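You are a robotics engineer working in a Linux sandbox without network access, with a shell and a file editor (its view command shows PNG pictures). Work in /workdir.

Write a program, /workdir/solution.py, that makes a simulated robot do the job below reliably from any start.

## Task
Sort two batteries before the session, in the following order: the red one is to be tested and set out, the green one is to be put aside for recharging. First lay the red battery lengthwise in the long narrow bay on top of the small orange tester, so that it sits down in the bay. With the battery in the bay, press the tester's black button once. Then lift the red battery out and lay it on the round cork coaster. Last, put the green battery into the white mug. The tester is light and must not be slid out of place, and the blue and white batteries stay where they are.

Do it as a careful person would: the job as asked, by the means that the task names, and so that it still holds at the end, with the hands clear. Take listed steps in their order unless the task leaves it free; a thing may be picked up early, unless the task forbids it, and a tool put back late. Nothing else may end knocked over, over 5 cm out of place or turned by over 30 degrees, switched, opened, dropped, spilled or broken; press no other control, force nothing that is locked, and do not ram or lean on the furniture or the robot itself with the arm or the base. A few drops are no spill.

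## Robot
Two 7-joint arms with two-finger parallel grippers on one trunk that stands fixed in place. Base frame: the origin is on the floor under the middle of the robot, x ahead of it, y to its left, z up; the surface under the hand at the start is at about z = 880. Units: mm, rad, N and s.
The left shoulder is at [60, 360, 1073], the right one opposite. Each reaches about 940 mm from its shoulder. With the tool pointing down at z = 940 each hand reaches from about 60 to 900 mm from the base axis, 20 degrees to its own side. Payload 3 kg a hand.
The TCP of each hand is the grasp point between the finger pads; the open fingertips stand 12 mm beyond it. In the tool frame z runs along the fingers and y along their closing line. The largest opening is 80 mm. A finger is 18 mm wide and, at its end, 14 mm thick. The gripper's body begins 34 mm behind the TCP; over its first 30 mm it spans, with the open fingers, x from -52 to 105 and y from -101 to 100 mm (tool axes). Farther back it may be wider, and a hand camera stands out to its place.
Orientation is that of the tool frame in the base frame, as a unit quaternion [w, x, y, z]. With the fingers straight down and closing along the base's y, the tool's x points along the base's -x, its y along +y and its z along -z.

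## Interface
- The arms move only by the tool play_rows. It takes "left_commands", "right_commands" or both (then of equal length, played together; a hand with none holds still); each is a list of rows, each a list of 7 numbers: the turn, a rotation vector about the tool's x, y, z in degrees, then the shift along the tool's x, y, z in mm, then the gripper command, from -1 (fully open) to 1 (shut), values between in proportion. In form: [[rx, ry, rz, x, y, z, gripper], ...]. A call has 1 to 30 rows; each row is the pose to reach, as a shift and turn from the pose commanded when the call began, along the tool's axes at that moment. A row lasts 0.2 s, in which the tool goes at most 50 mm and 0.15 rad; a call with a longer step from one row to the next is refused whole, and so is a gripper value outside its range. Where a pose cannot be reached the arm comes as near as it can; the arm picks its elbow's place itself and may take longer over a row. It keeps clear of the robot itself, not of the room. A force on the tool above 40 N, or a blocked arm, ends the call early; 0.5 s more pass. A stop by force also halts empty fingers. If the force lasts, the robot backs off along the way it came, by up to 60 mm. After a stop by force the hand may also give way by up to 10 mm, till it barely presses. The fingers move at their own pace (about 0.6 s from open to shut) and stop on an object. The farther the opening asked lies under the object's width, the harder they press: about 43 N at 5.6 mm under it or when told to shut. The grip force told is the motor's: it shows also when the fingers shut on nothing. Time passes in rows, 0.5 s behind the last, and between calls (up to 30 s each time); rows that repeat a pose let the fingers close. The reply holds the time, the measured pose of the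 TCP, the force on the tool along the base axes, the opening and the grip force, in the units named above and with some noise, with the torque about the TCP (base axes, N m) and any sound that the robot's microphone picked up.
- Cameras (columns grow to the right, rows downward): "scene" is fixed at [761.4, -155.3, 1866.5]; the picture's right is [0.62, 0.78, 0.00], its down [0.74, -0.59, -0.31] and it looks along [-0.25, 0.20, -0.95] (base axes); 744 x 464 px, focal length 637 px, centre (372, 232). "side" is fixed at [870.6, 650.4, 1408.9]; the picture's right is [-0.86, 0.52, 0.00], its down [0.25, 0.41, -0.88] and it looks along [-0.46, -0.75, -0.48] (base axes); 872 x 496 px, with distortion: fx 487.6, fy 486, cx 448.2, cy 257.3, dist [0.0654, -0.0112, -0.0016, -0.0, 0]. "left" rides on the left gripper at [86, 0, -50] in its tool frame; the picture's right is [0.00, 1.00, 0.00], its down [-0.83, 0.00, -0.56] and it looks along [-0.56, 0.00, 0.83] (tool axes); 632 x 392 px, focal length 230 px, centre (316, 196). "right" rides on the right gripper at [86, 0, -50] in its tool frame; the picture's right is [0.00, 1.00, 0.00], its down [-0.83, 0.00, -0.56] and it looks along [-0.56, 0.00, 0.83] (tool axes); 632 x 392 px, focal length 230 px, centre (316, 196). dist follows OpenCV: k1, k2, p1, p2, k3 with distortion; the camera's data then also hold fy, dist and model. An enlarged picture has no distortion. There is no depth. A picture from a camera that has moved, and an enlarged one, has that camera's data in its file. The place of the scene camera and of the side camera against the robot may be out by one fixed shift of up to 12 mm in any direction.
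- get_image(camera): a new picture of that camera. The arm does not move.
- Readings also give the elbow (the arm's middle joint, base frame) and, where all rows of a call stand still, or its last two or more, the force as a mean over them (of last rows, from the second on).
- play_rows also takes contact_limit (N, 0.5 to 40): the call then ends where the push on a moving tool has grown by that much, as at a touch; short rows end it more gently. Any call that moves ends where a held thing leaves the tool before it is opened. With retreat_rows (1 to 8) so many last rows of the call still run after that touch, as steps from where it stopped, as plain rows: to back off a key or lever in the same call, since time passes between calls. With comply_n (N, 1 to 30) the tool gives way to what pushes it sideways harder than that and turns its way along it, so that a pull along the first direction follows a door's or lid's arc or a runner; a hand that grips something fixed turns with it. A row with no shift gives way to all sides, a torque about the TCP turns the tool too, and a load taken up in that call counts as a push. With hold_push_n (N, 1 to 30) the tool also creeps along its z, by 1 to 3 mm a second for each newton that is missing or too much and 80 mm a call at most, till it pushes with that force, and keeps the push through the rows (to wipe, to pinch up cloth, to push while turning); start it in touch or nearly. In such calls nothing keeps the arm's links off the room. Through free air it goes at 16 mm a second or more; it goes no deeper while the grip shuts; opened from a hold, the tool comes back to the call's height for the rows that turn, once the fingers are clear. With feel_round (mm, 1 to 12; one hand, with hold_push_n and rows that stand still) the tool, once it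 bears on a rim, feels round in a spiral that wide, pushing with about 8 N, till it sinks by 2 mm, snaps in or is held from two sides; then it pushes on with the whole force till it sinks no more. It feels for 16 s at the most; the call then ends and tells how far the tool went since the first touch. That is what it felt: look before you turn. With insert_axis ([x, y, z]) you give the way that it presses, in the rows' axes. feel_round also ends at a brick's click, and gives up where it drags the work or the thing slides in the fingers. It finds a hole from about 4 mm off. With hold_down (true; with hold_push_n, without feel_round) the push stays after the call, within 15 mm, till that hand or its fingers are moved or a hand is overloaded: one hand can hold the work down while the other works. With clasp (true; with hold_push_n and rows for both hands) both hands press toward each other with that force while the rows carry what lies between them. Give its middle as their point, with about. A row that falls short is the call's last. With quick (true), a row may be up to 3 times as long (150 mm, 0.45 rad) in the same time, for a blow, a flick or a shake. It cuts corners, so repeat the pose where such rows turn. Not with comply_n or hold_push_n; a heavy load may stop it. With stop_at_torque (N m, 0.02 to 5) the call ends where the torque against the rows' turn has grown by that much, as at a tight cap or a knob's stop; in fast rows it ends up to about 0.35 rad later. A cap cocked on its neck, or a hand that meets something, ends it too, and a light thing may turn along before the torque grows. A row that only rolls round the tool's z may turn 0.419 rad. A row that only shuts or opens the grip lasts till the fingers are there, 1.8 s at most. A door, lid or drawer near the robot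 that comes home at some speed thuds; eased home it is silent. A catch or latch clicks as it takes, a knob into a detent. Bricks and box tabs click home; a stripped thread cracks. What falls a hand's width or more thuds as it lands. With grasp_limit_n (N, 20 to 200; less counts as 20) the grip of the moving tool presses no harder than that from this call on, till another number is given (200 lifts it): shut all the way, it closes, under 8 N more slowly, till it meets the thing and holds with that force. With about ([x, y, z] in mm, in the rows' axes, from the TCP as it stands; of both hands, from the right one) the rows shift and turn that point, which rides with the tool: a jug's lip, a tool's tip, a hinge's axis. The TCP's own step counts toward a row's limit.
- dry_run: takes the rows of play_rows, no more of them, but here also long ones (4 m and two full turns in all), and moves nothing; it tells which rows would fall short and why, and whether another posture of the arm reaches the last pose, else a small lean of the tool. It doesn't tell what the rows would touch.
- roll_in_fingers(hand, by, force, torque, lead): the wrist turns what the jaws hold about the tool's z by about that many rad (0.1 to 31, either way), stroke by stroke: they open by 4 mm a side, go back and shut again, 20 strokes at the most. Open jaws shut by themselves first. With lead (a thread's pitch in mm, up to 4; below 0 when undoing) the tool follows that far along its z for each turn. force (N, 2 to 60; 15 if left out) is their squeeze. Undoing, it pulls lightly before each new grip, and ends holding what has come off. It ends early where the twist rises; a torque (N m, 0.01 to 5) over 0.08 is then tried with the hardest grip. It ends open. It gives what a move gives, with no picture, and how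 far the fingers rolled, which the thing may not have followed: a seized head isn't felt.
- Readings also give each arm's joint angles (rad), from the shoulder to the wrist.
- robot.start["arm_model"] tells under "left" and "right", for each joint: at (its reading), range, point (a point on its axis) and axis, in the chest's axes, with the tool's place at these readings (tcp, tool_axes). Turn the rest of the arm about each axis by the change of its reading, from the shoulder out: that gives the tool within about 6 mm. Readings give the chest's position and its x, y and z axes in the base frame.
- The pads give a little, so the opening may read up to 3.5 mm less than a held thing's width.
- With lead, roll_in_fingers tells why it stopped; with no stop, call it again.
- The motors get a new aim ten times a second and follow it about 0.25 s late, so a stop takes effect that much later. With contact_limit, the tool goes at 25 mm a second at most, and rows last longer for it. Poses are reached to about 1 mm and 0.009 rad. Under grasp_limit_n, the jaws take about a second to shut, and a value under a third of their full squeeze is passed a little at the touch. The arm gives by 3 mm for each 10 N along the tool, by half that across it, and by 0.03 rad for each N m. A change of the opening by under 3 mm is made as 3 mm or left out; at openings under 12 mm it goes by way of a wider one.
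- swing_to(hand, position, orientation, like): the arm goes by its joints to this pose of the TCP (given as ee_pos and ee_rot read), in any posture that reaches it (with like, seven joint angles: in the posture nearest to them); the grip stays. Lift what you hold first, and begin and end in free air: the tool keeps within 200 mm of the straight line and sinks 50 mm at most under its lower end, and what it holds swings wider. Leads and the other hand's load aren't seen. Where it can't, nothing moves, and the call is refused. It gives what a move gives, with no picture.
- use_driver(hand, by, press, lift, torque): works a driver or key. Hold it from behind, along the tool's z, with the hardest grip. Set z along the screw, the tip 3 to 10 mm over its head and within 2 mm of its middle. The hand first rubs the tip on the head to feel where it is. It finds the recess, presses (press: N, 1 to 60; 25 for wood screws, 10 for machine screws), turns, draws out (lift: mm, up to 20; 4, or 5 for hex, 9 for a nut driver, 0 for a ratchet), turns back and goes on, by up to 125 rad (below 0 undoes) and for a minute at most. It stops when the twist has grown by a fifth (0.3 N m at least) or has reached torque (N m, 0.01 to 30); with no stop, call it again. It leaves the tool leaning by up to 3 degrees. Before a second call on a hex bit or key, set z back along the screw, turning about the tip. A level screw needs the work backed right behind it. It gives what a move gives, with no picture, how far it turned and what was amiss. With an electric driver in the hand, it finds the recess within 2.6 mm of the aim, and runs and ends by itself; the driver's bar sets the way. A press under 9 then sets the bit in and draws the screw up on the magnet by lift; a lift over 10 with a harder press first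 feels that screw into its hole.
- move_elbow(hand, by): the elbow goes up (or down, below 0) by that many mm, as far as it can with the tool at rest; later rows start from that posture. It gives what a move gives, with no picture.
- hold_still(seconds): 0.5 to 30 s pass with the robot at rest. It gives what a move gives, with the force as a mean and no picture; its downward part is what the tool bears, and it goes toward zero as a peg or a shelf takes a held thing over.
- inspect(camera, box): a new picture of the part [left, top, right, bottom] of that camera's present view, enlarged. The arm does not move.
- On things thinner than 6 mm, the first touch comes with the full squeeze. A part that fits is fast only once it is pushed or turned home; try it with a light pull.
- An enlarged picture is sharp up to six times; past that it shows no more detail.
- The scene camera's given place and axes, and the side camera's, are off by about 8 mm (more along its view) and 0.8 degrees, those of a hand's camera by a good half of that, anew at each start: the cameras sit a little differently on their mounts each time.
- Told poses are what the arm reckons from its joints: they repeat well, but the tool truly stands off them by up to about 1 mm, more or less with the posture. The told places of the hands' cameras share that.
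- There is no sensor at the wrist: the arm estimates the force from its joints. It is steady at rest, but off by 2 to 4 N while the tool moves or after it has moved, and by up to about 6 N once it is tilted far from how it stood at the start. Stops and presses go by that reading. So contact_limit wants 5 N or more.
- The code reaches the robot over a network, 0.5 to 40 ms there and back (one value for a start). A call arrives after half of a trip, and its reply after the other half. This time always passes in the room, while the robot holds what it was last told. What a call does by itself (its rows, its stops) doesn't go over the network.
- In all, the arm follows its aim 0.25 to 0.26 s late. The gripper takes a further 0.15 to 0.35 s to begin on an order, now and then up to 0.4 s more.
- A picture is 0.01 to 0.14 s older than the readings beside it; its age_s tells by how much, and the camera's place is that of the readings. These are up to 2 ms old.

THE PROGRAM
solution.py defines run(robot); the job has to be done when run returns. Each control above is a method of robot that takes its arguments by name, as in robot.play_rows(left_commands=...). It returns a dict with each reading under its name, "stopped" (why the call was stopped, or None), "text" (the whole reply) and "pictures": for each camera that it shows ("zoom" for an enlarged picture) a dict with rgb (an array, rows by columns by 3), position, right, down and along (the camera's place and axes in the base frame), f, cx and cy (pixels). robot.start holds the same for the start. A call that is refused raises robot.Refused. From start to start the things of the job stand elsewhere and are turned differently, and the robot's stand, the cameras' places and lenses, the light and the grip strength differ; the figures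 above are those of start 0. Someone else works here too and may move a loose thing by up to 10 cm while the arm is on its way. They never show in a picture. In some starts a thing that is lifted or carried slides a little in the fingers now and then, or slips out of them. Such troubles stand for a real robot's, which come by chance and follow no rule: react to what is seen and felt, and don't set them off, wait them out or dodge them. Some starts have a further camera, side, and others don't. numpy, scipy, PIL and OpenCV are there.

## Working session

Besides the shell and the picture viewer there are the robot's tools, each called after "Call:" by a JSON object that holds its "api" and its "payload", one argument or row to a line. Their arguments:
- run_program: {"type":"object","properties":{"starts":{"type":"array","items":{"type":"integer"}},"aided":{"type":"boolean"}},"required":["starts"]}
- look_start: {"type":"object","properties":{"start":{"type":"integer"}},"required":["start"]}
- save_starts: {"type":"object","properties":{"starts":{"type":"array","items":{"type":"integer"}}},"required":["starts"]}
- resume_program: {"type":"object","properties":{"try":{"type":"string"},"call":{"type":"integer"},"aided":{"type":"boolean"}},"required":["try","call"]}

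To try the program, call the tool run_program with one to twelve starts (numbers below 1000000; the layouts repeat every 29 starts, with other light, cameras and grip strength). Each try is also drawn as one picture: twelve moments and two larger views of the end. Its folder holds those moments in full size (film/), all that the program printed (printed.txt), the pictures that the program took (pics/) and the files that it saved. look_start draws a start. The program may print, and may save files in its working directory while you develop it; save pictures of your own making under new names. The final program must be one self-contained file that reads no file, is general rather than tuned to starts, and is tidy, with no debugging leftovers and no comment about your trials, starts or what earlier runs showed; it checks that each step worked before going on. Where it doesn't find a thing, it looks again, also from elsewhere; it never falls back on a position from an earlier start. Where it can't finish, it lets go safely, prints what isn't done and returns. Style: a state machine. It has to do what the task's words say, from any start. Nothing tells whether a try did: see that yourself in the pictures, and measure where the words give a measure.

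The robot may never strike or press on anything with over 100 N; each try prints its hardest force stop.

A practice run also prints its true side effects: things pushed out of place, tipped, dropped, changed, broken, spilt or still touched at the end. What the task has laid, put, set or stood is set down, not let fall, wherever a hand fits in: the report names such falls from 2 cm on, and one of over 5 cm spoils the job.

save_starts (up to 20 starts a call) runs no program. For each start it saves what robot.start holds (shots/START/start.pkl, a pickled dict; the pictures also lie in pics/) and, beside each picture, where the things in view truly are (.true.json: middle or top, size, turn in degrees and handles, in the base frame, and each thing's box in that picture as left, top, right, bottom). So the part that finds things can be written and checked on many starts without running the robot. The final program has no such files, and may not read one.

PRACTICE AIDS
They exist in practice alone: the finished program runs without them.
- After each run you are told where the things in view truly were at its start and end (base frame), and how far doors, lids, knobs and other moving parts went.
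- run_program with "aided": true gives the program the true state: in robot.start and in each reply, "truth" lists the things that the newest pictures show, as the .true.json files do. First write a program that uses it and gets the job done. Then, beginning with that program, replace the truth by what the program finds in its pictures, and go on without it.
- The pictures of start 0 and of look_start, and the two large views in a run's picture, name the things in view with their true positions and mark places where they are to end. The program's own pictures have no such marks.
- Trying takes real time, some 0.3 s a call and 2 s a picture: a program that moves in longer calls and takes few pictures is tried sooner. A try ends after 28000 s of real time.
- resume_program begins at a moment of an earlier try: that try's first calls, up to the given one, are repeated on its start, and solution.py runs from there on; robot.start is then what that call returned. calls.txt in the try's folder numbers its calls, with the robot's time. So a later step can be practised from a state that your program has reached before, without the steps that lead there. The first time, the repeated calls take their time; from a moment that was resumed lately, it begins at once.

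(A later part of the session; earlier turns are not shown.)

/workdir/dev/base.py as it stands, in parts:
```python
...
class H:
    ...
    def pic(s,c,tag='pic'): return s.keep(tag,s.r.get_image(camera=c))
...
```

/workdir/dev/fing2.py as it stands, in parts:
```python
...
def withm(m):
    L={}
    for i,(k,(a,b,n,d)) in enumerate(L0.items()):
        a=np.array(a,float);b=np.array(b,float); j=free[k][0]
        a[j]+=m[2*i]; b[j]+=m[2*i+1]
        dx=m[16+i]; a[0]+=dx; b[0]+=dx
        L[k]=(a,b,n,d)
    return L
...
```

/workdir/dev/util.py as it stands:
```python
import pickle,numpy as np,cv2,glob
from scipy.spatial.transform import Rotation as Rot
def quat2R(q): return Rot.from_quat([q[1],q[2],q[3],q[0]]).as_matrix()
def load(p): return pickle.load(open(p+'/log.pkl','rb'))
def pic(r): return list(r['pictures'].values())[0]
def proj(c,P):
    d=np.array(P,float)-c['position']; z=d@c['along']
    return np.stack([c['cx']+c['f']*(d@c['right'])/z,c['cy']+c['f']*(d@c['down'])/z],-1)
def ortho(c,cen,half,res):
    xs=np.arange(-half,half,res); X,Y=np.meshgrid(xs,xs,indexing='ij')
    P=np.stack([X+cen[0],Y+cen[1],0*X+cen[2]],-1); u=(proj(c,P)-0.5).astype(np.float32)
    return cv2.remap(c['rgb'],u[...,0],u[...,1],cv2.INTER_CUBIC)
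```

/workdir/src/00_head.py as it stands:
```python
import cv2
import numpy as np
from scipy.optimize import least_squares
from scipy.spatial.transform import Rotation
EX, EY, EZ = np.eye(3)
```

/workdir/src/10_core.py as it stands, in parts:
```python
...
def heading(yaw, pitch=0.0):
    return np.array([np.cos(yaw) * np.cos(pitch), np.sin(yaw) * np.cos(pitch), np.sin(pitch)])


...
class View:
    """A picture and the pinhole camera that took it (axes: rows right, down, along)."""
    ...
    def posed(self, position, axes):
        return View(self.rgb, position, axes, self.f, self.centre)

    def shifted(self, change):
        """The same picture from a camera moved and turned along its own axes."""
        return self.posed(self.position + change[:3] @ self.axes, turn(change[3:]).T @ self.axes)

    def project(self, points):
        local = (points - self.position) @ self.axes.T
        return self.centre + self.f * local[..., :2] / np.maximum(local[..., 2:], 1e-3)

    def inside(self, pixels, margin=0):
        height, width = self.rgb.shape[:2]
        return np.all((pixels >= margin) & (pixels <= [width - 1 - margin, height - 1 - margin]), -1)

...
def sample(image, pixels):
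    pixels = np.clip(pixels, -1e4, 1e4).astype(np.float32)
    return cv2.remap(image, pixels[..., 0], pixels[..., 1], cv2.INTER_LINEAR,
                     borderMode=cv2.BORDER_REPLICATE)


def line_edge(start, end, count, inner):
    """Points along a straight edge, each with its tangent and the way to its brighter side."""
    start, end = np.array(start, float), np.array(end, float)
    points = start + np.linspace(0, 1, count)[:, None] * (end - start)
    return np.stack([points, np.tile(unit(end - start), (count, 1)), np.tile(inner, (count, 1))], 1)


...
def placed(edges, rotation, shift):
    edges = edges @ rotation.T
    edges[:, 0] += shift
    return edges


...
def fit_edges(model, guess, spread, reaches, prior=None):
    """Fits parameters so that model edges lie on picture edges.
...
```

```bash
cd /workdir && sed -i 's/dx=m\[16+i\]; a\[0\]+=dx; b\[0\]+=dx/dx=m[16+i]*(k!="B"); a[0]+=dx; b[0]+=dx/' dev/fing2.py && python dev/fing2.py | egrep -v "left|right" | head -30; python - <<'E'
import pickle
s=pickle.load(open('/workdir/shots/3/start.pkl','rb'))
print(s.keys())
for k,v in s['pictures'].items(): print(k,{a:(b if a!='rgb' else b.shape) for a,b in v.items()})
E
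```

```text
A [9.07 9.34 7.5 ] [ 9.07  9.36 -4.  ]
B [ 7.    7.98 -5.9 ] [-7.5   8.26 -5.5 ]
C [ 6.7   1.5  11.33] [ 6.7   8.   11.46]
T [ 7.9  10.3  10.73] [ 7.9  13.   10.71]
D [-8.81  1.5  -5.28] [-8.81  7.   -5.42]
F [ 9.2  14.26  7.5 ] [ 9.2  14.33 -4.  ]
G [ 9.81 15.88 -6.9 ] [  9.81  23.62 -19.  ]
H [-9.04  8.92 -7.5 ] [ -9.04  14.18 -17.4 ]
A found 0.97 mad 0.2 [ 0.1  0.   0.   0.   0.   0.   0.   0.1  0.   0.1  0.1  0.1  0.1  0.
  0.  -0.   0.   0.   0.   0.1]
B found 0.96 mad 0.32 [ 0.  -0.1 -0.  -0.   0.1 -0.1 -0.1 -0.3 -0.1 -0.2  0.1  0.1  0.1  0.1
  0.   0.1 -0.  -0.  -0.  -0.1]
C found 0.95 mad 0.22 [ 0.  -0.  -0.  -0.  -0.  -0.   0.1  0.   0.1 -0.  -0.1 -0. ]
T found 0.97 mad 0.27 [ 0.2 -0.2 -0.   0.   0.2 -0.   0.1  0.1]
D found 0.91 mad 0.17 [ 0.   0.  -0.   0.   0.   0.   0.1  0.2  0.1  0.1  0.1  0.1]
F found 0.96 mad 0.24 [-0.1  0.  -0.  -0.  -0.  -0.1 -0.1  0.1 -0.   0.   0.1 -0.1  0.  -0.
  0.1 -0.  -0.  -0.1 -0.   0. ]
G found 0.6 mad 0.23 [-0.2 -0.2 -0.1  0.1  0.1  0.1  0.1  0.1  0.1  0.1 -0.1 -0.  -0.2 -0.2
  0.   0.1  0.   0.1  0.1  0.1  0.1  0.  -0.  -0.2]
H found 0.49 mad 0.2 [-0.   0.1  0.   0.   0.1  0.2 -0.1  0.   0.  -0.  -0.1 -0.  -0.1  0.
  0.1  0.  -0.1 -0.  -0.   0.6]
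dict_keys(['stopped', 'text', 'time_s', 'left_ee_pos', 'left_ee_rot', 'left_contact_force', 'left_wrist_torque', 'left_width', 'left_grip_force', 'left_joint angles', 'left_elbow', 'right_ee_pos', 'right_ee_rot', 'right_contact_force', 'right_wrist_torque', 'right_width', 'right_grip_force', 'right_joint angles', 'right_elbow', 'chest position', 'chest axes', 'pictures', 'arm_model'])
scene {'position': array([ 687. ,   -2.8, 1913.5]), 'right': array([-0.3823,  0.924 ,  0.    ]), 'down': array([ 0.915 ,  0.3785, -0.1396]), 'along': array([-0.129 , -0.0534, -0.9902]), 'f': 637.4, 'cx': 372.0, 'cy': 232.0, 'age_s': 0.082, 'rgb': (464, 744, 3)}
right {'position': array([ 445.9, -283.6, 1277.8]), 'right': array([-1.e-03,  1.e+00, -1.e-04]), 'down': array([8.257e-01, 8.000e-04, 5.640e-01]), 'along': array([ 5.640e-01,  6.000e-04, -8.257e-01]), 'f': 229.8, 'cx': 316.0, 'cy': 196.0, 'age_s': 0.098, 'rgb': (392, 632, 3)}
left {'position': array([ 462.6,  241.4, 1338.6]), 'right': array([-8.e-04,  1.e+00, -2.e-04]), 'down': array([8.268e-01, 8.000e-04, 5.624e-01]), 'along': array([ 5.624e-01,  3.000e-04, -8.268e-01]), 'f': 229.8, 'cx': 316.0, 'cy': 196.0, 'age_s': 0.085, 'rgb': (392, 632, 3)}
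side {'position': array([ 274.5,  728.2, 1287.7]), 'right': array([-0.9044, -0.4267,  0.    ]), 'down': array([-0.1244,  0.2637, -0.9565]), 'along': array([ 0.4082, -0.8651, -0.2916]), 'f': 621.0, 'cx': 448.2, 'cy': 257.3, 'fy': 619.0, 'dist': array([ 0.0654, -0.0112, -0.0016, -0.    ,  0.    ]), 'model': 'radial', 'age_s': 0.082, 'rgb': (496, 872, 3)}
```

```bash
cd /workdir && cat > src/20_fingers.py <<'E'


# ---------------------------------------------------------------- hand camera against the fingers

# Edges of one finger in the tool frame, y counted from the pad's face: ends, points, brighter side.
FINGER_EDGES = np.concatenate([
    line_edge([9.07, 9.34, 7.5], [9.07, 9.36, -4.0], 10, EY),
    line_edge([7.0, 7.98, -5.9], [-7.5, 8.26, -5.5], 10, EY),
    line_edge([6.7, 1.5, 11.33], [6.7, 8.0, 11.46], 6, EZ),
    line_edge([7.9, 10.3, 10.73], [7.9, 13.0, 10.71], 4, -EZ),
    line_edge([-8.81, 1.5, -5.28], [-8.81, 7.0, -5.42], 6, -EZ),
    line_edge([9.2, 14.26, 7.5], [9.2, 14.33, -4.0], 10, -EY),
    line_edge([9.81, 15.88, -6.9], [9.81, 23.62, -19.0], 12, -EY),
    line_edge([-9.04, 8.92, -7.5], [-9.04, 14.18, -17.4], 10, EY)])


def finger_edges(opening):
    one = placed(FINGER_EDGES, np.eye(3), [0, opening / 2, 0])
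    return np.concatenate([one, one * [1, -1, 1]])


def contrast(view, image, edges, moves, step):
    """For each move of the edges, the mean capped rise of the image across them."""
    points = edges[:, 0] + moves[:, None]
    bright, dark = (sample(image, view.project(points + side * step * edges[:, 2])) for side in (1, -1))
    return np.minimum(bright - dark, 0.6).mean(1)


def fit_mount(views, openings):
    """How the camera truly sits on the hand, from views of the fingers posed in the tool frame.

    Gives the change for View.shifted and the share of finger edges that bear it out.
    """
    images = [np.log(cv2.GaussianBlur(view.rgb[..., 2], (0, 0), 0.8) + 12) for view in views]
    shapes = [finger_edges(opening) for opening in openings]
    axis = np.arange(-16, 16.1, 1.25)
    shifts = np.stack(np.meshgrid(axis, axis, axis), -1).reshape(-1, 3)
    score = sum(contrast(view, cv2.GaussianBlur(image, (0, 0), 2), edges[::2], -shifts @ view.axes, 1.3)
                for view, image, edges in zip(views, images, shapes))

    def model(change):
        return [(view.shifted(change), image, edges, 0.12) for view, image, edges in zip(views, images, shapes)]

    change, agree = fit_edges(model, [*shifts[np.argmax(score)], 0, 0, 0], [5] * 3 + [0.006] * 3,
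                              [9, 6, 4, 3], prior=np.zeros(6))
    return change, np.mean(agree)
E
cat > dev/src.py <<'E'
import glob,sys
sys.path.insert(0,'/workdir/dev')
from util import *
for _f in sorted(glob.glob('/workdir/src/*.py')): exec(compile(open(_f).read(),_f,'exec'))
E
cat > dev/t_fing.py <<'E'
from fing import *
from src import *
import time
for use in ([0,2],[0,1,2],[0,1],[1,2]):
  Es=[]
  for d in D:
    t=time.time()
    vs=[d['vs'][i].posed(d['mp'],MA) for i in use]
    q,sc=fit_mount(vs,[d['w'][i] for i in use])
    a=vs[0].shifted(d['q']); b=vs[0].shifted(q); E=[]
    for z in (10,50,110):
        P=np.array([0,0,z]); u=a.project(P); r=np.r_[(u-b.centre)/b.f,1]@b.axes; E+=list((b.position+r*(z-b.position[2])/r[2]-P)[:2])
    Es.append(E)
    if use==[0,2]: print(d['s'],d['h'],round(sc,2),(q-d['q'])[:3].round(2),np.degrees((q-d['q'])[3:]).round(2),np.round(E,2),round(time.time()-t,2))
  print(use,np.mean(Es,0).round(2),np.std(Es,0).round(2))
E
cd dev && python t_fing.py
```

```text
1 left 0.81 [ 0.06 -0.26  0.03] [-0.07 -0.01 -0.09] [0.23 0.11 0.14 0.07 0.04 0.  ] 0.49
1 right 0.84 [ 0.12  0.47 -0.21] [ 0.09 -0.03 -0.14] [-0.59  0.16 -0.36  0.08 -0.17 -0.03] 0.34
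2 left 0.93 [ 0.16  0.16 -0.52] [ 0.05 -0.17  0.03] [-0.38 -0.11 -0.13 -0.21  0.05 -0.35] 0.34
2 right 0.82 [-0.15  0.03  0.23] [ 0.23 -0.12  0.08] [ 0.82 -0.41  0.68 -0.44  0.76 -0.5 ] 0.34
3 left 0.89 [ 0.2  -0.29 -0.11] [ 0.    0.09 -0.06] [0.41 0.39 0.37 0.42 0.35 0.46] 0.35
3 right 0.81 [ 0.06 -0.18 -0.68] [-0.01 -0.02 -0.  ] [-0.23  0.01  0.07  0.01  0.23 -0.01] 0.35
4 left 0.75 [-0.09  0.21  0.1 ] [ 0.12 -0.01 -0.  ] [ 0.09 -0.1   0.08 -0.1   0.15 -0.11] 0.41
4 right 0.75 [ 0.47  0.21 -0.15] [-0.04 -0.15  0.06] [-0.6   0.18 -0.41  0.12 -0.35  0.03] 0.34
5 left 0.93 [-0.63 -0.03  0.18] [ 0.07  0.13 -0.07] [ 0.36 -0.32  0.28 -0.28  0.27 -0.22] 0.34
5 right 0.94 [-0.02  0.52 -0.04] [ 0.21 -0.04 -0.13] [-0.12 -0.02  0.01 -0.1   0.23 -0.21] 0.34
8 left 0.76 [ 0.45 -0.59  0.24] [-0.12  0.01 -0.08] [0.82 0.54 0.48 0.51 0.23 0.48] 0.36
8 right 0.79 [-0.05 -0.62  0.36] [ 0.11 -0.    0.04] [ 1.66 -0.04  1.23 -0.05  1.06 -0.04] 0.33
9 left 0.92 [-0.09  0.23  0.43] [0.05 0.04 0.06] [ 0.06 -0.04 -0.07  0.   -0.12  0.08] 0.32
9 right 0.83 [ 0.34  0.26 -0.34] [-0.09  0.01 -0.14] [-0.97  0.43 -0.69  0.39 -0.59  0.33] 0.32
13 left 0.82 [-0.08 -0.01  0.11] [-0.04  0.06 -0.09] [-0.02  0.07 -0.08  0.06 -0.13  0.06] 0.32
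13 right 0.78 [ 0.39 -0.48  0.33] [-0.17 -0.03 -0.01] [ 0.51  0.36  0.19  0.34 -0.08  0.31] 0.34
[0, 2] [0.13 0.08 0.11 0.05 0.12 0.02] [0.63 0.25 0.44 0.26 0.39 0.27]
[0, 1, 2] [0.13 0.07 0.1  0.05 0.09 0.01] [0.63 0.25 0.45 0.26 0.4  0.27]
[0, 1] [0.14 0.07 0.12 0.05 0.13 0.01] [0.63 0.25 0.43 0.26 0.37 0.29]
[1, 2] [0.12 0.07 0.09 0.05 0.08 0.  ] [0.63 0.25 0.44 0.26 0.4  0.28]
```

```bash
cd /workdir
cat > dev/t_o.py <<'E'
from src import *
out=[]
for s in (1,6,11,21):
    st=pickle.load(open(f'/workdir/shots/{s}/start.pkl','rb')); row=[]
    for c in ('scene','left','right'):
        v=View.of(st['pictures'][c])
        X,Y=np.meshgrid(np.arange(440,1000,2.),np.arange(-680,600,2.),indexing='ij')
        u=v.project(np.stack([X,Y,0*X+890],-1)); im=sample(v.rgb,u)*v.inside(u)[...,None]
        row.append(im)
    out.append(np.concatenate(row,1))
cv2.imwrite('m.png',np.concatenate(out,0)[...,::-1].astype(np.uint8))
E
cd dev && python t_o.py
```

```text
(no output)
```

View /workdir/dev/m.png

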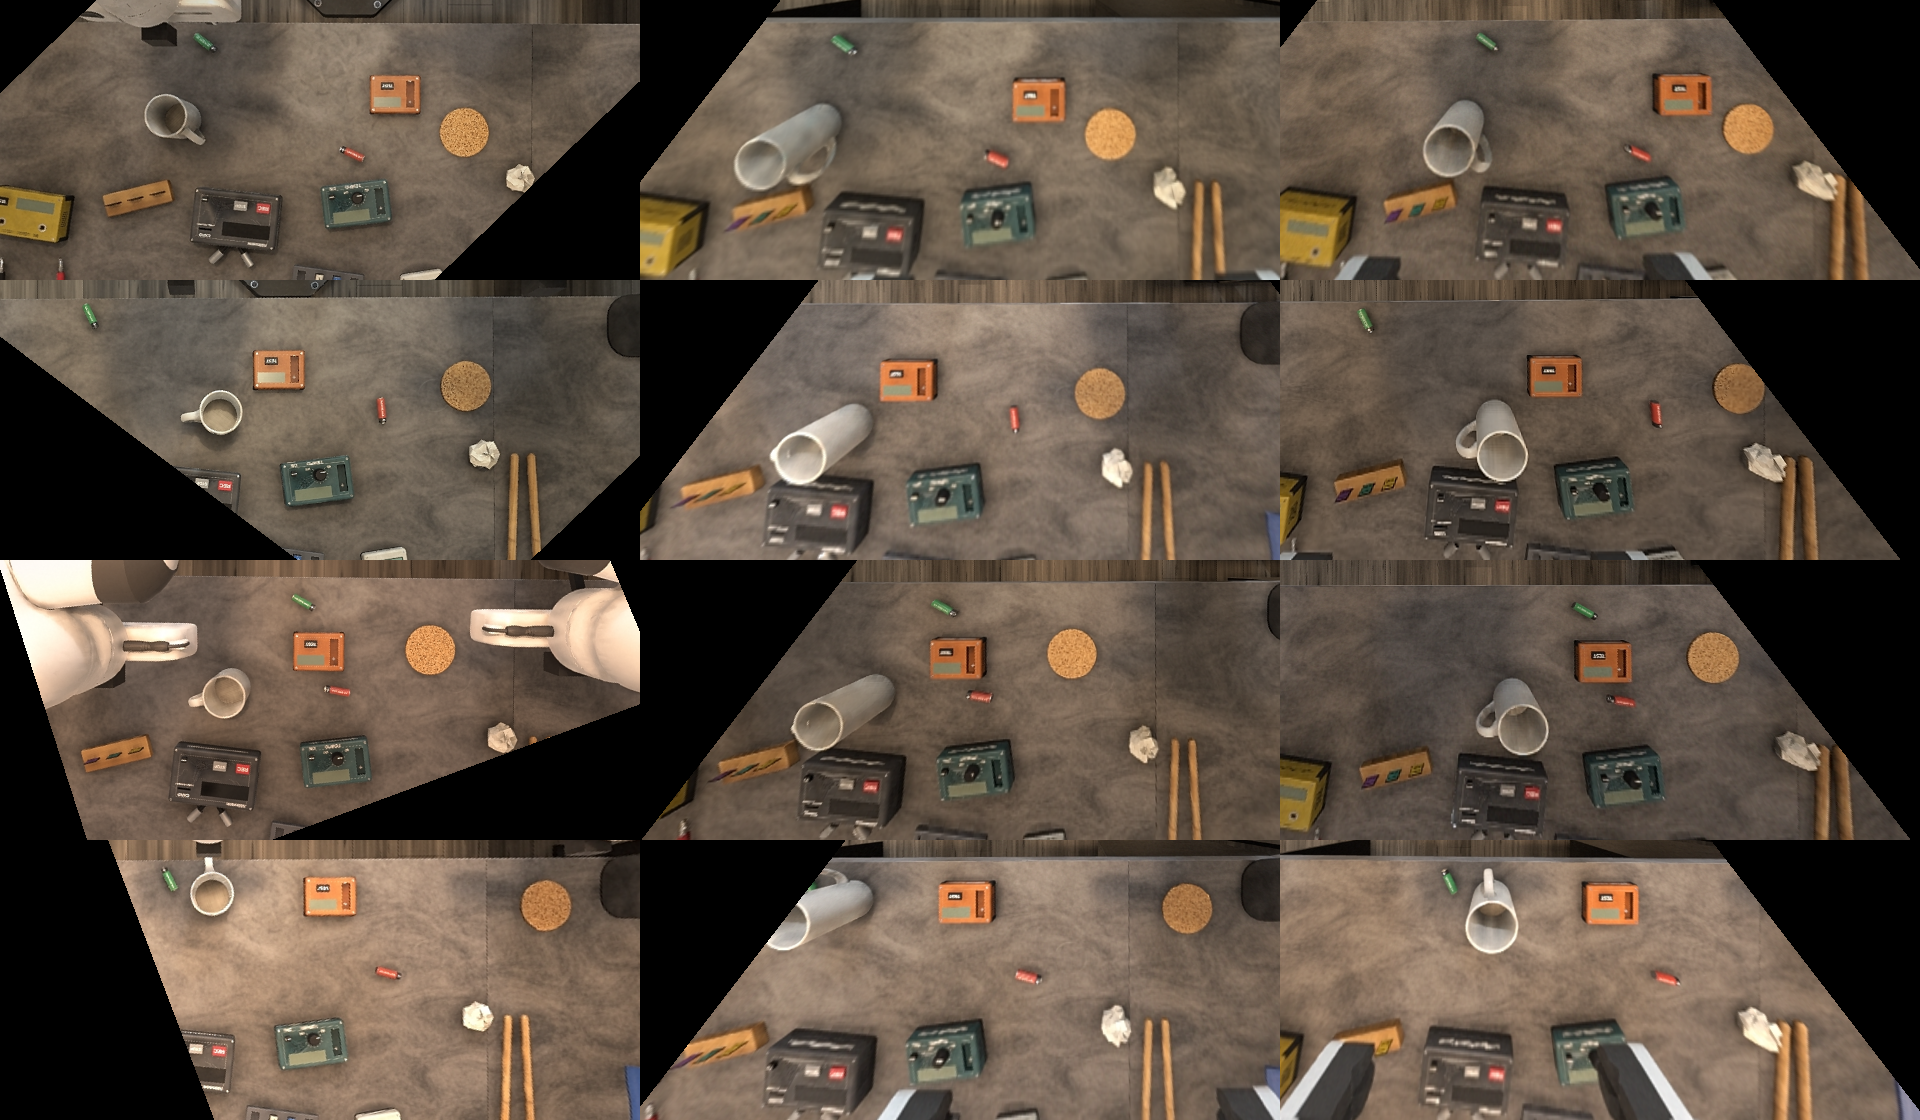

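```bash
cd /workdir && cat > dev/truths.py <<'E'
import json,glob,pickle,numpy as np
def parse(T):
    o={}
    for t in T:
        n=t['name']
        if n=='rechargeable battery' and t['centre'][0]<900 or False: o.setdefault('bats',{})[tuple(t['centre'])]=t
        elif n in('mug','coaster','battery tester'):
            if n!='battery tester' or t['centre'][0]<800: o[n]=t
    return o
def truth_of(s):
    T=[]
    for f in glob.glob(f'/workdir/shots/{s}/pics/*.true.json'):
        j=json.load(open(f)); T+=j if isinstance(j,list) else j.get('things',j.get('truth'))
    return norm(T)
def norm(T):
    o=parse(T); b=list(o.get('bats',{}).values()); r={}
    if len(b)>=2:
        red=max(b,key=lambda t:t['centre'][1]); green=min(b,key=lambda t:t['centre'][1])
        r['red']=(np.array(red['centre'],float),np.radians(red['yaw']+90)); r['green']=(np.array(green['centre'],float),np.radians(green['yaw']+90))
    if 'mug' in o:
        a=np.radians(o['mug']['yaw']); r['mug']=(np.array(o['mug']['centre'])-19*np.array([np.cos(a),np.sin(a),0])+[0,0,47.5],a)
    if 'coaster' in o: r['coaster']=(np.array(o['coaster']['centre'],float)+[0,0,3],0)
    if 'battery tester' in o: r['tester']=(np.array(o['battery tester']['centre'],float)+[0,0,12],0)
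    return r
E
cat > dev/t_c.py <<'E'
from src import *
from truths import *
S={k:[] for k in ('red','green','coaster','tester','mug','table')}
for s in range(40):
    st=pickle.load(open(f'/workdir/shots/{s}/start.pkl','rb')); T=truth_of(s)
    if len(T)<5: print(s,T.keys())
    for c in ('scene','left','right'):
        v=View.of(st['pictures'][c])
        X,Y=np.meshgrid(np.arange(520,860,4.),np.arange(-600,560,4.),indexing='ij')
        u=v.project(np.stack([X,Y,0*X+880],-1)); L=np.log(v.rgb+8); tab=np.median(sample(L,u)[v.inside(u)],0)
        S['table'].append([tab[0]-tab[1],tab[1]-tab[2],tab.mean()])
        for k,(p,a) in T.items():
            r={'red':25,'green':25,'coaster':25,'tester':40,'mug':30}[k]
            X,Y=np.meshgrid(np.arange(-r,r,1.),np.arange(-r,r,1.)); u=v.project(np.stack([X,Y,0*X],-1)+p)
            if not v.inside(u).all(): continue
            l=(sample(L,u)-tab).reshape(-1,3); f=np.c_[l[:,0]-l[:,1],l[:,1]-l[:,2],l.mean(1)]
            if k=='red': f=f[np.argsort(-f[:,0])[:300]]
            if k=='green': f=f[np.argsort(f[:,0])[:300]]
            if k=='tester': f=f[np.argsort(-f[:,0])[:3000]]
            S[k].append(np.median(f,0))
for k in S: print(k,len(S[k]),'\n',np.percentile(S[k],[2,8,50,92,98],axis=0).T.round(2))
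E
cd dev && python t_c.py
```

```text
9 dict_keys(['red', 'green', 'mug', 'coaster'])
10 dict_keys(['red', 'green', 'mug', 'coaster'])
22 dict_keys(['red', 'green', 'mug', 'coaster'])
25 dict_keys(['red', 'green', 'mug', 'coaster'])
39 dict_keys(['red', 'green', 'mug', 'coaster'])
red 118 
 [[ 0.36  0.47  0.58  0.71  0.76]
 [-0.04 -0.01  0.05  0.1   0.11]
 [-0.35 -0.25 -0.06  0.07  0.11]]
green 112 
 [[-0.68 -0.65 -0.54 -0.43 -0.42]
 [ 0.15  0.17  0.27  0.35  0.38]
 [-0.3  -0.26 -0.07  0.1   0.12]]
coaster 105 
 [[ 0.14  0.16  0.18  0.2   0.21]
 [ 0.27  0.29  0.33  0.36  0.38]
 [-0.1  -0.01  0.28  0.41  0.43]]
tester 105 
 [[0.26 0.27 0.4  0.42 0.43]
 [0.24 0.26 0.42 0.47 0.49]
 [0.02 0.04 0.13 0.26 0.31]]
mug 96 
 [[-0.08 -0.06 -0.03  0.01  0.01]
 [-0.06 -0.05  0.    0.06  0.08]
 [-0.32 -0.2   0.23  0.43  0.47]]
table 120 
 [[0.1  0.12 0.15 0.19 0.2 ]
 [0.12 0.14 0.17 0.2  0.21]
 [4.4  4.5  4.66 4.83 4.88]]
```

```bash
cd /workdir && python - <<'E'
import json,glob
for s in (9,10,22,25):
    for f in sorted(glob.glob(f'shots/{s}/pics/*.true.json'))[:3]:
        j=json.load(open(f)); print(s,f[-22:],[(t['name'],t.get('centre',t.get('top')),t.get('yaw')) for t in j if 'test' in t['name']])
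E
```

```text
Traceback (most recent call last):
  File "<stdin>", line 4, in <module>
TypeError: string indices must be integers, not 'str'
```

```bash
cd /workdir && python - <<'E'
import json,glob
for s in (9,10,22,25):
    for f in sorted(glob.glob(f'shots/{s}/pics/*.true.json'))[:3]:
        j=json.load(open(f)); j=j.get('things',j.get('truth')); print(s,f[-22:],[(t['name'],t.get('centre',t.get('top')),t.get('yaw')) for t in j if 'test' in t['name']])
E
```

```text
9 ics/000_left.true.json [("battery tester's bay", [630.0, -2.0, 896.0], -90.0), ('battery test button', [614.0, -48.0, 906.0], None)]
9 cs/000_right.true.json [("battery tester's bay", [630.0, -2.0, 896.0], -90.0), ('battery test button', [614.0, -48.0, 906.0], None)]
9 cs/000_scene.true.json [("battery tester's bay", [630.0, -2.0, 896.0], -90.0), ('battery test button', [614.0, -48.0, 906.0], None)]
10 ics/000_left.true.json [("battery tester's bay", [680.0, 32.0, 896.0], -90.0), ('battery test button', [664.0, -14.0, 906.0], None)]
10 cs/000_right.true.json [("battery tester's bay", [680.0, 32.0, 896.0], -90.0), ('battery test button', [664.0, -14.0, 906.0], None)]
10 cs/000_scene.true.json [("battery tester's bay", [680.0, 32.0, 896.0], -90.0), ('battery test button', [664.0, -14.0, 906.0], None)]
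22 ics/000_left.true.json [("battery tester's bay", [680.0, -80.0, 896.0], -90.0), ('battery test button', [664.0, -126.0, 906.0], None)]
22 cs/000_right.true.json [("battery tester's bay", [680.0, -80.0, 896.0], -90.0), ('battery test button', [664.0, -126.0, 906.0], None)]
22 cs/000_scene.true.json [("battery tester's bay", [680.0, -80.0, 896.0], -90.0), ('battery test button', [664.0, -126.0, 906.0], None)]
25 ics/000_left.true.json [("battery tester's bay", [680.0, -18.0, 896.0], -90.0), ('battery test button', [664.0, -64.0, 906.0], None)]
25 cs/000_right.true.json [("battery tester's bay", [680.0, -18.0, 896.0], -90.0), ('battery test button', [664.0, -64.0, 906.0], None)]
25 cs/000_scene.true.json [("battery tester's bay", [680.0, -18.0, 896.0], -90.0), ('battery test button', [664.0, -64.0, 906.0], None)]
```

```bash
cd /workdir && python - <<'E'
import re
s=open('dev/truths.py').read()
s=s.replace("elif n in('mug','coaster','battery tester'):","elif n==\"battery tester's bay\" and t['top'][0]<800: o['bay']=t\n        elif n in('mug','coaster'):")
s=s.replace("if 'battery tester' in o: r['tester']=(np.array(o['battery tester']['centre'],float)+[0,0,12],0)","if 'bay' in o: r['tester']=(np.array(o['bay']['top'],float)+[0,-30,8],0)")
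open('dev/truths.py','w').write(s)
E
cat > dev/t_m.py <<'E'
from src import *
from truths import *
cal=pickle.load(open('cal.pkl','rb'))
out=[]
for s in (1,3,4,5,9,13):
    log=load(f'/workdir/runs/006_start{s}')
    rs=[r for t,r in log if t=='mugz']
    p,a=norm(rs[0]['truth'])['mug'] if 'mug' in norm(rs[0]['truth']) else (0,0)
    for r in rs:
        v=View.of(pic(r)).shifted(cal[s,'right'][:6]); im=np.ascontiguousarray(v.rgb[...,::-1].astype(np.uint8))
        p0=np.r_[p[:2],880]
        def dot(P,c):
            for u in v.project(np.array(P,float)): cv2.circle(im,tuple(np.round(u).astype(int)),1,c,-1)
        t=np.linspace(0,6.28,24)
        for rr,z in ((39,95),(35,95),(39,0)): dot(p0+np.c_[rr*np.cos(t),rr*np.sin(t),0*t+z],(0,0,255))
        t=np.linspace(-1.57,1.57,13); dot(p0+np.outer(39+32*np.cos(t),heading(a))+np.outer(50+28*np.sin(t),EZ),(0,255,0))
        out.append(im)
cv2.imwrite('m.png',np.concatenate([np.concatenate(out[i:i+3],1) for i in range(0,12,3)],0))
E
cd dev && python t_m.py
```

```text
(no output)
```

View /workdir/dev/m.png

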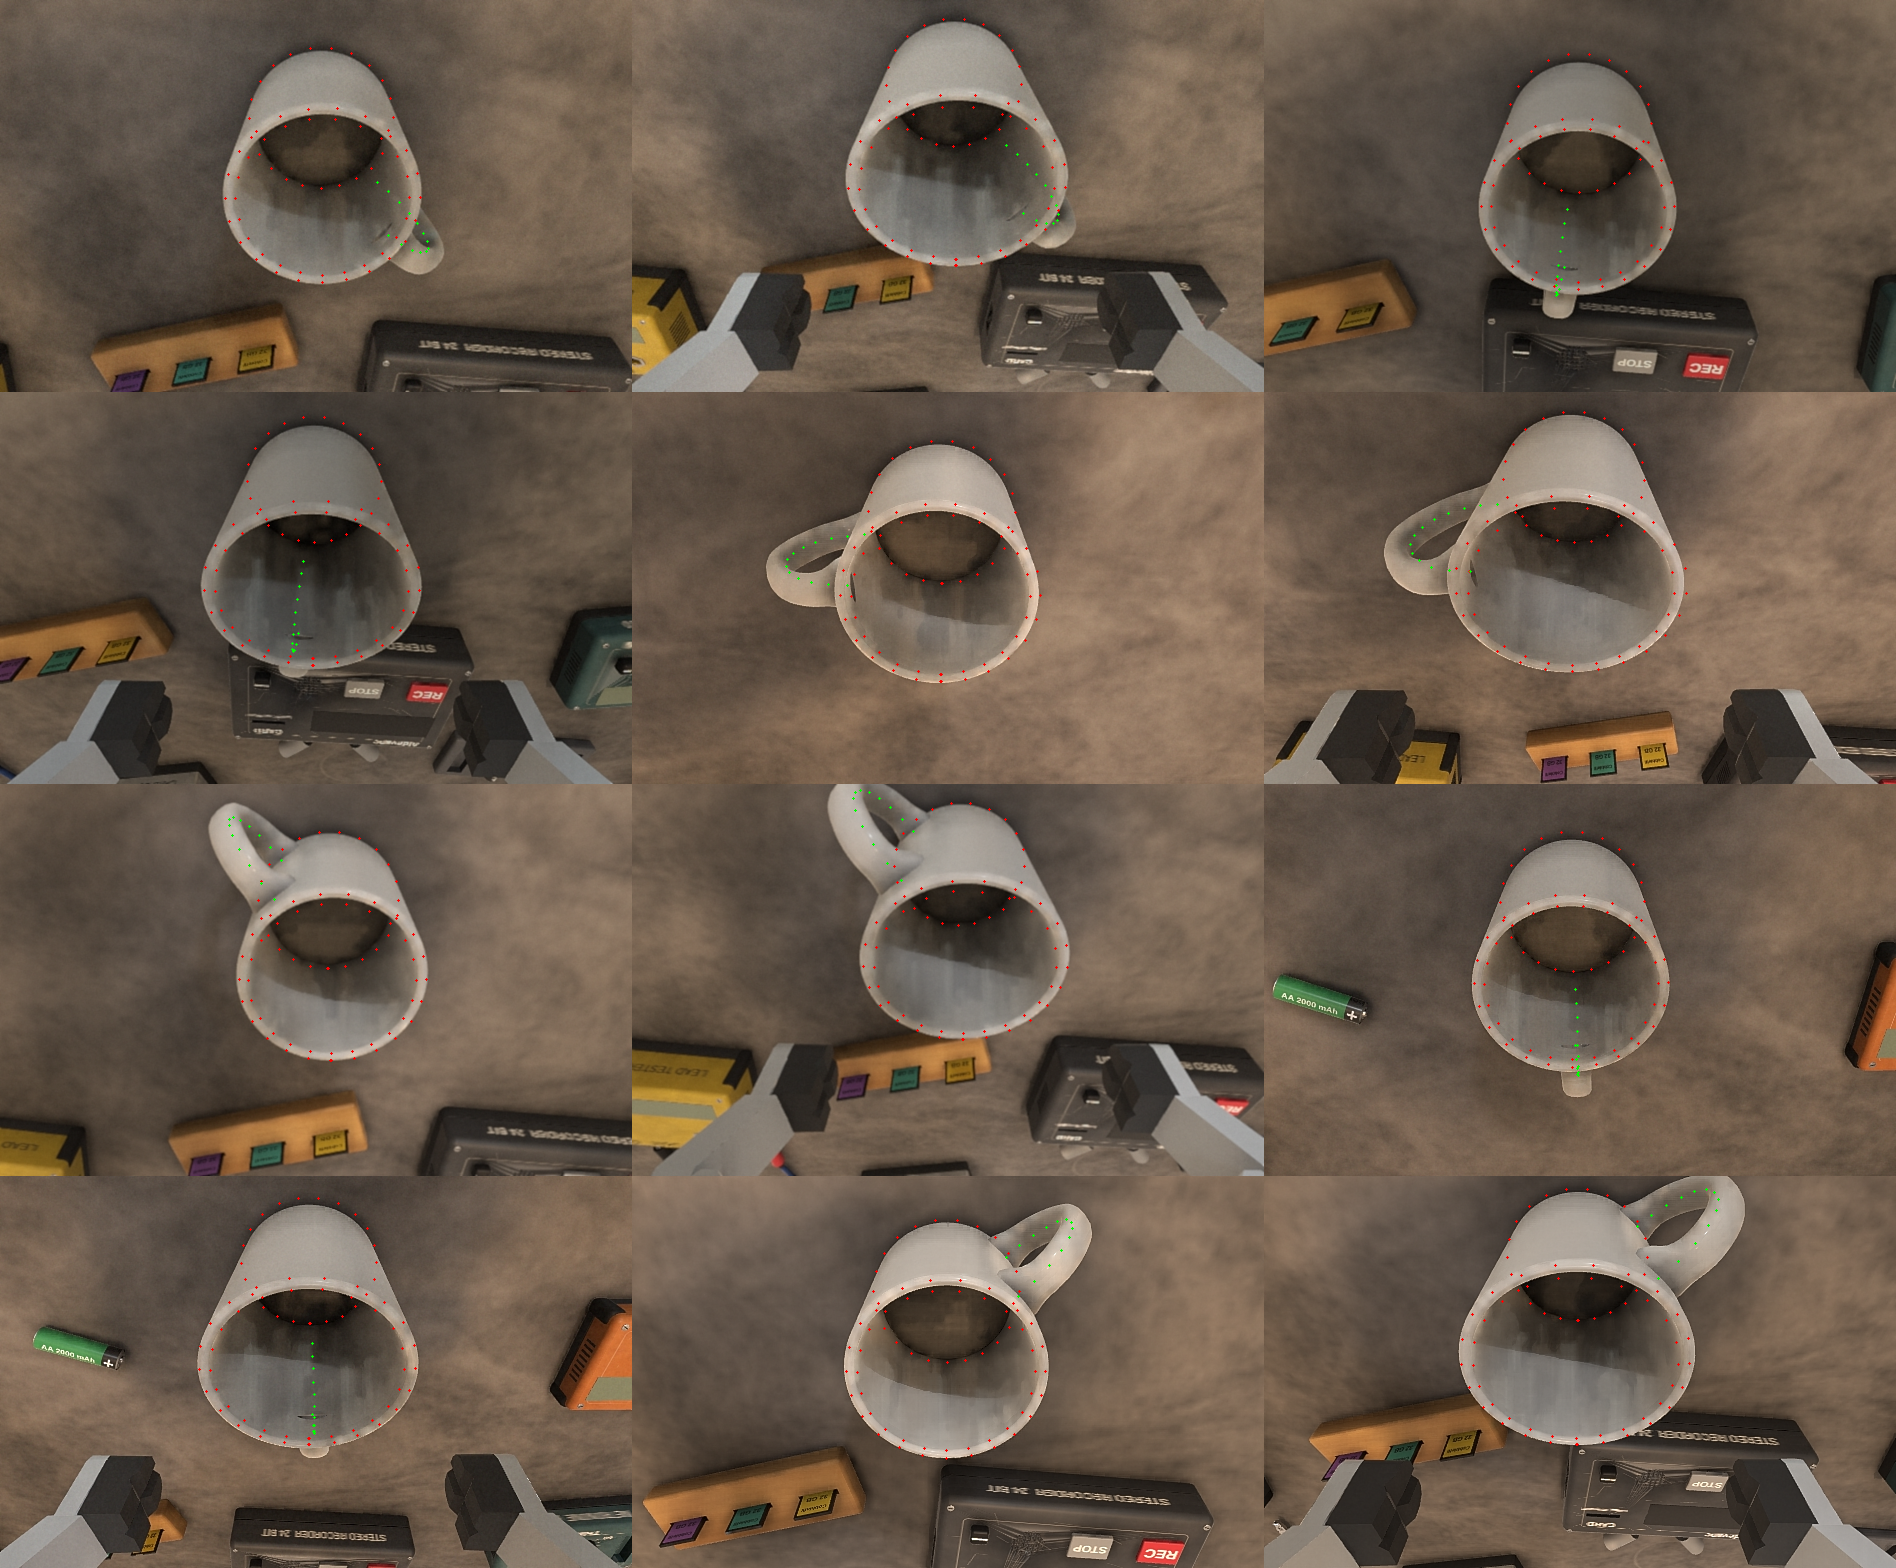

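```bash
cd /workdir && cat > dev/t_b.py <<'E'
from src import *
from truths import *
out=[];out2=[]
for s in (1,2,3,4,5,8,9,13):
    log=load(f'/workdir/runs/006_start{s}')
    for t,r in log:
        if t=='bat':
            im=pic(r)['rgb'][196-90:196+90,316-118:316+118]; out.append(im)
            L=np.log(cv2.GaussianBlur(im.astype(np.float32),(0,0),1)+10); m=L[...,0]-2*L[...,1]+L[...,2]
            out2.append(np.repeat(np.clip(128+m*120,0,255).astype(np.uint8)[...,None],3,2))
o=out+out2
cv2.imwrite('m.png',np.concatenate([np.concatenate(o[i:i+8],1) for i in range(0,32,8)],0)[...,::-1])
E
cd dev && python t_b.py
```

```text
(no output)
```

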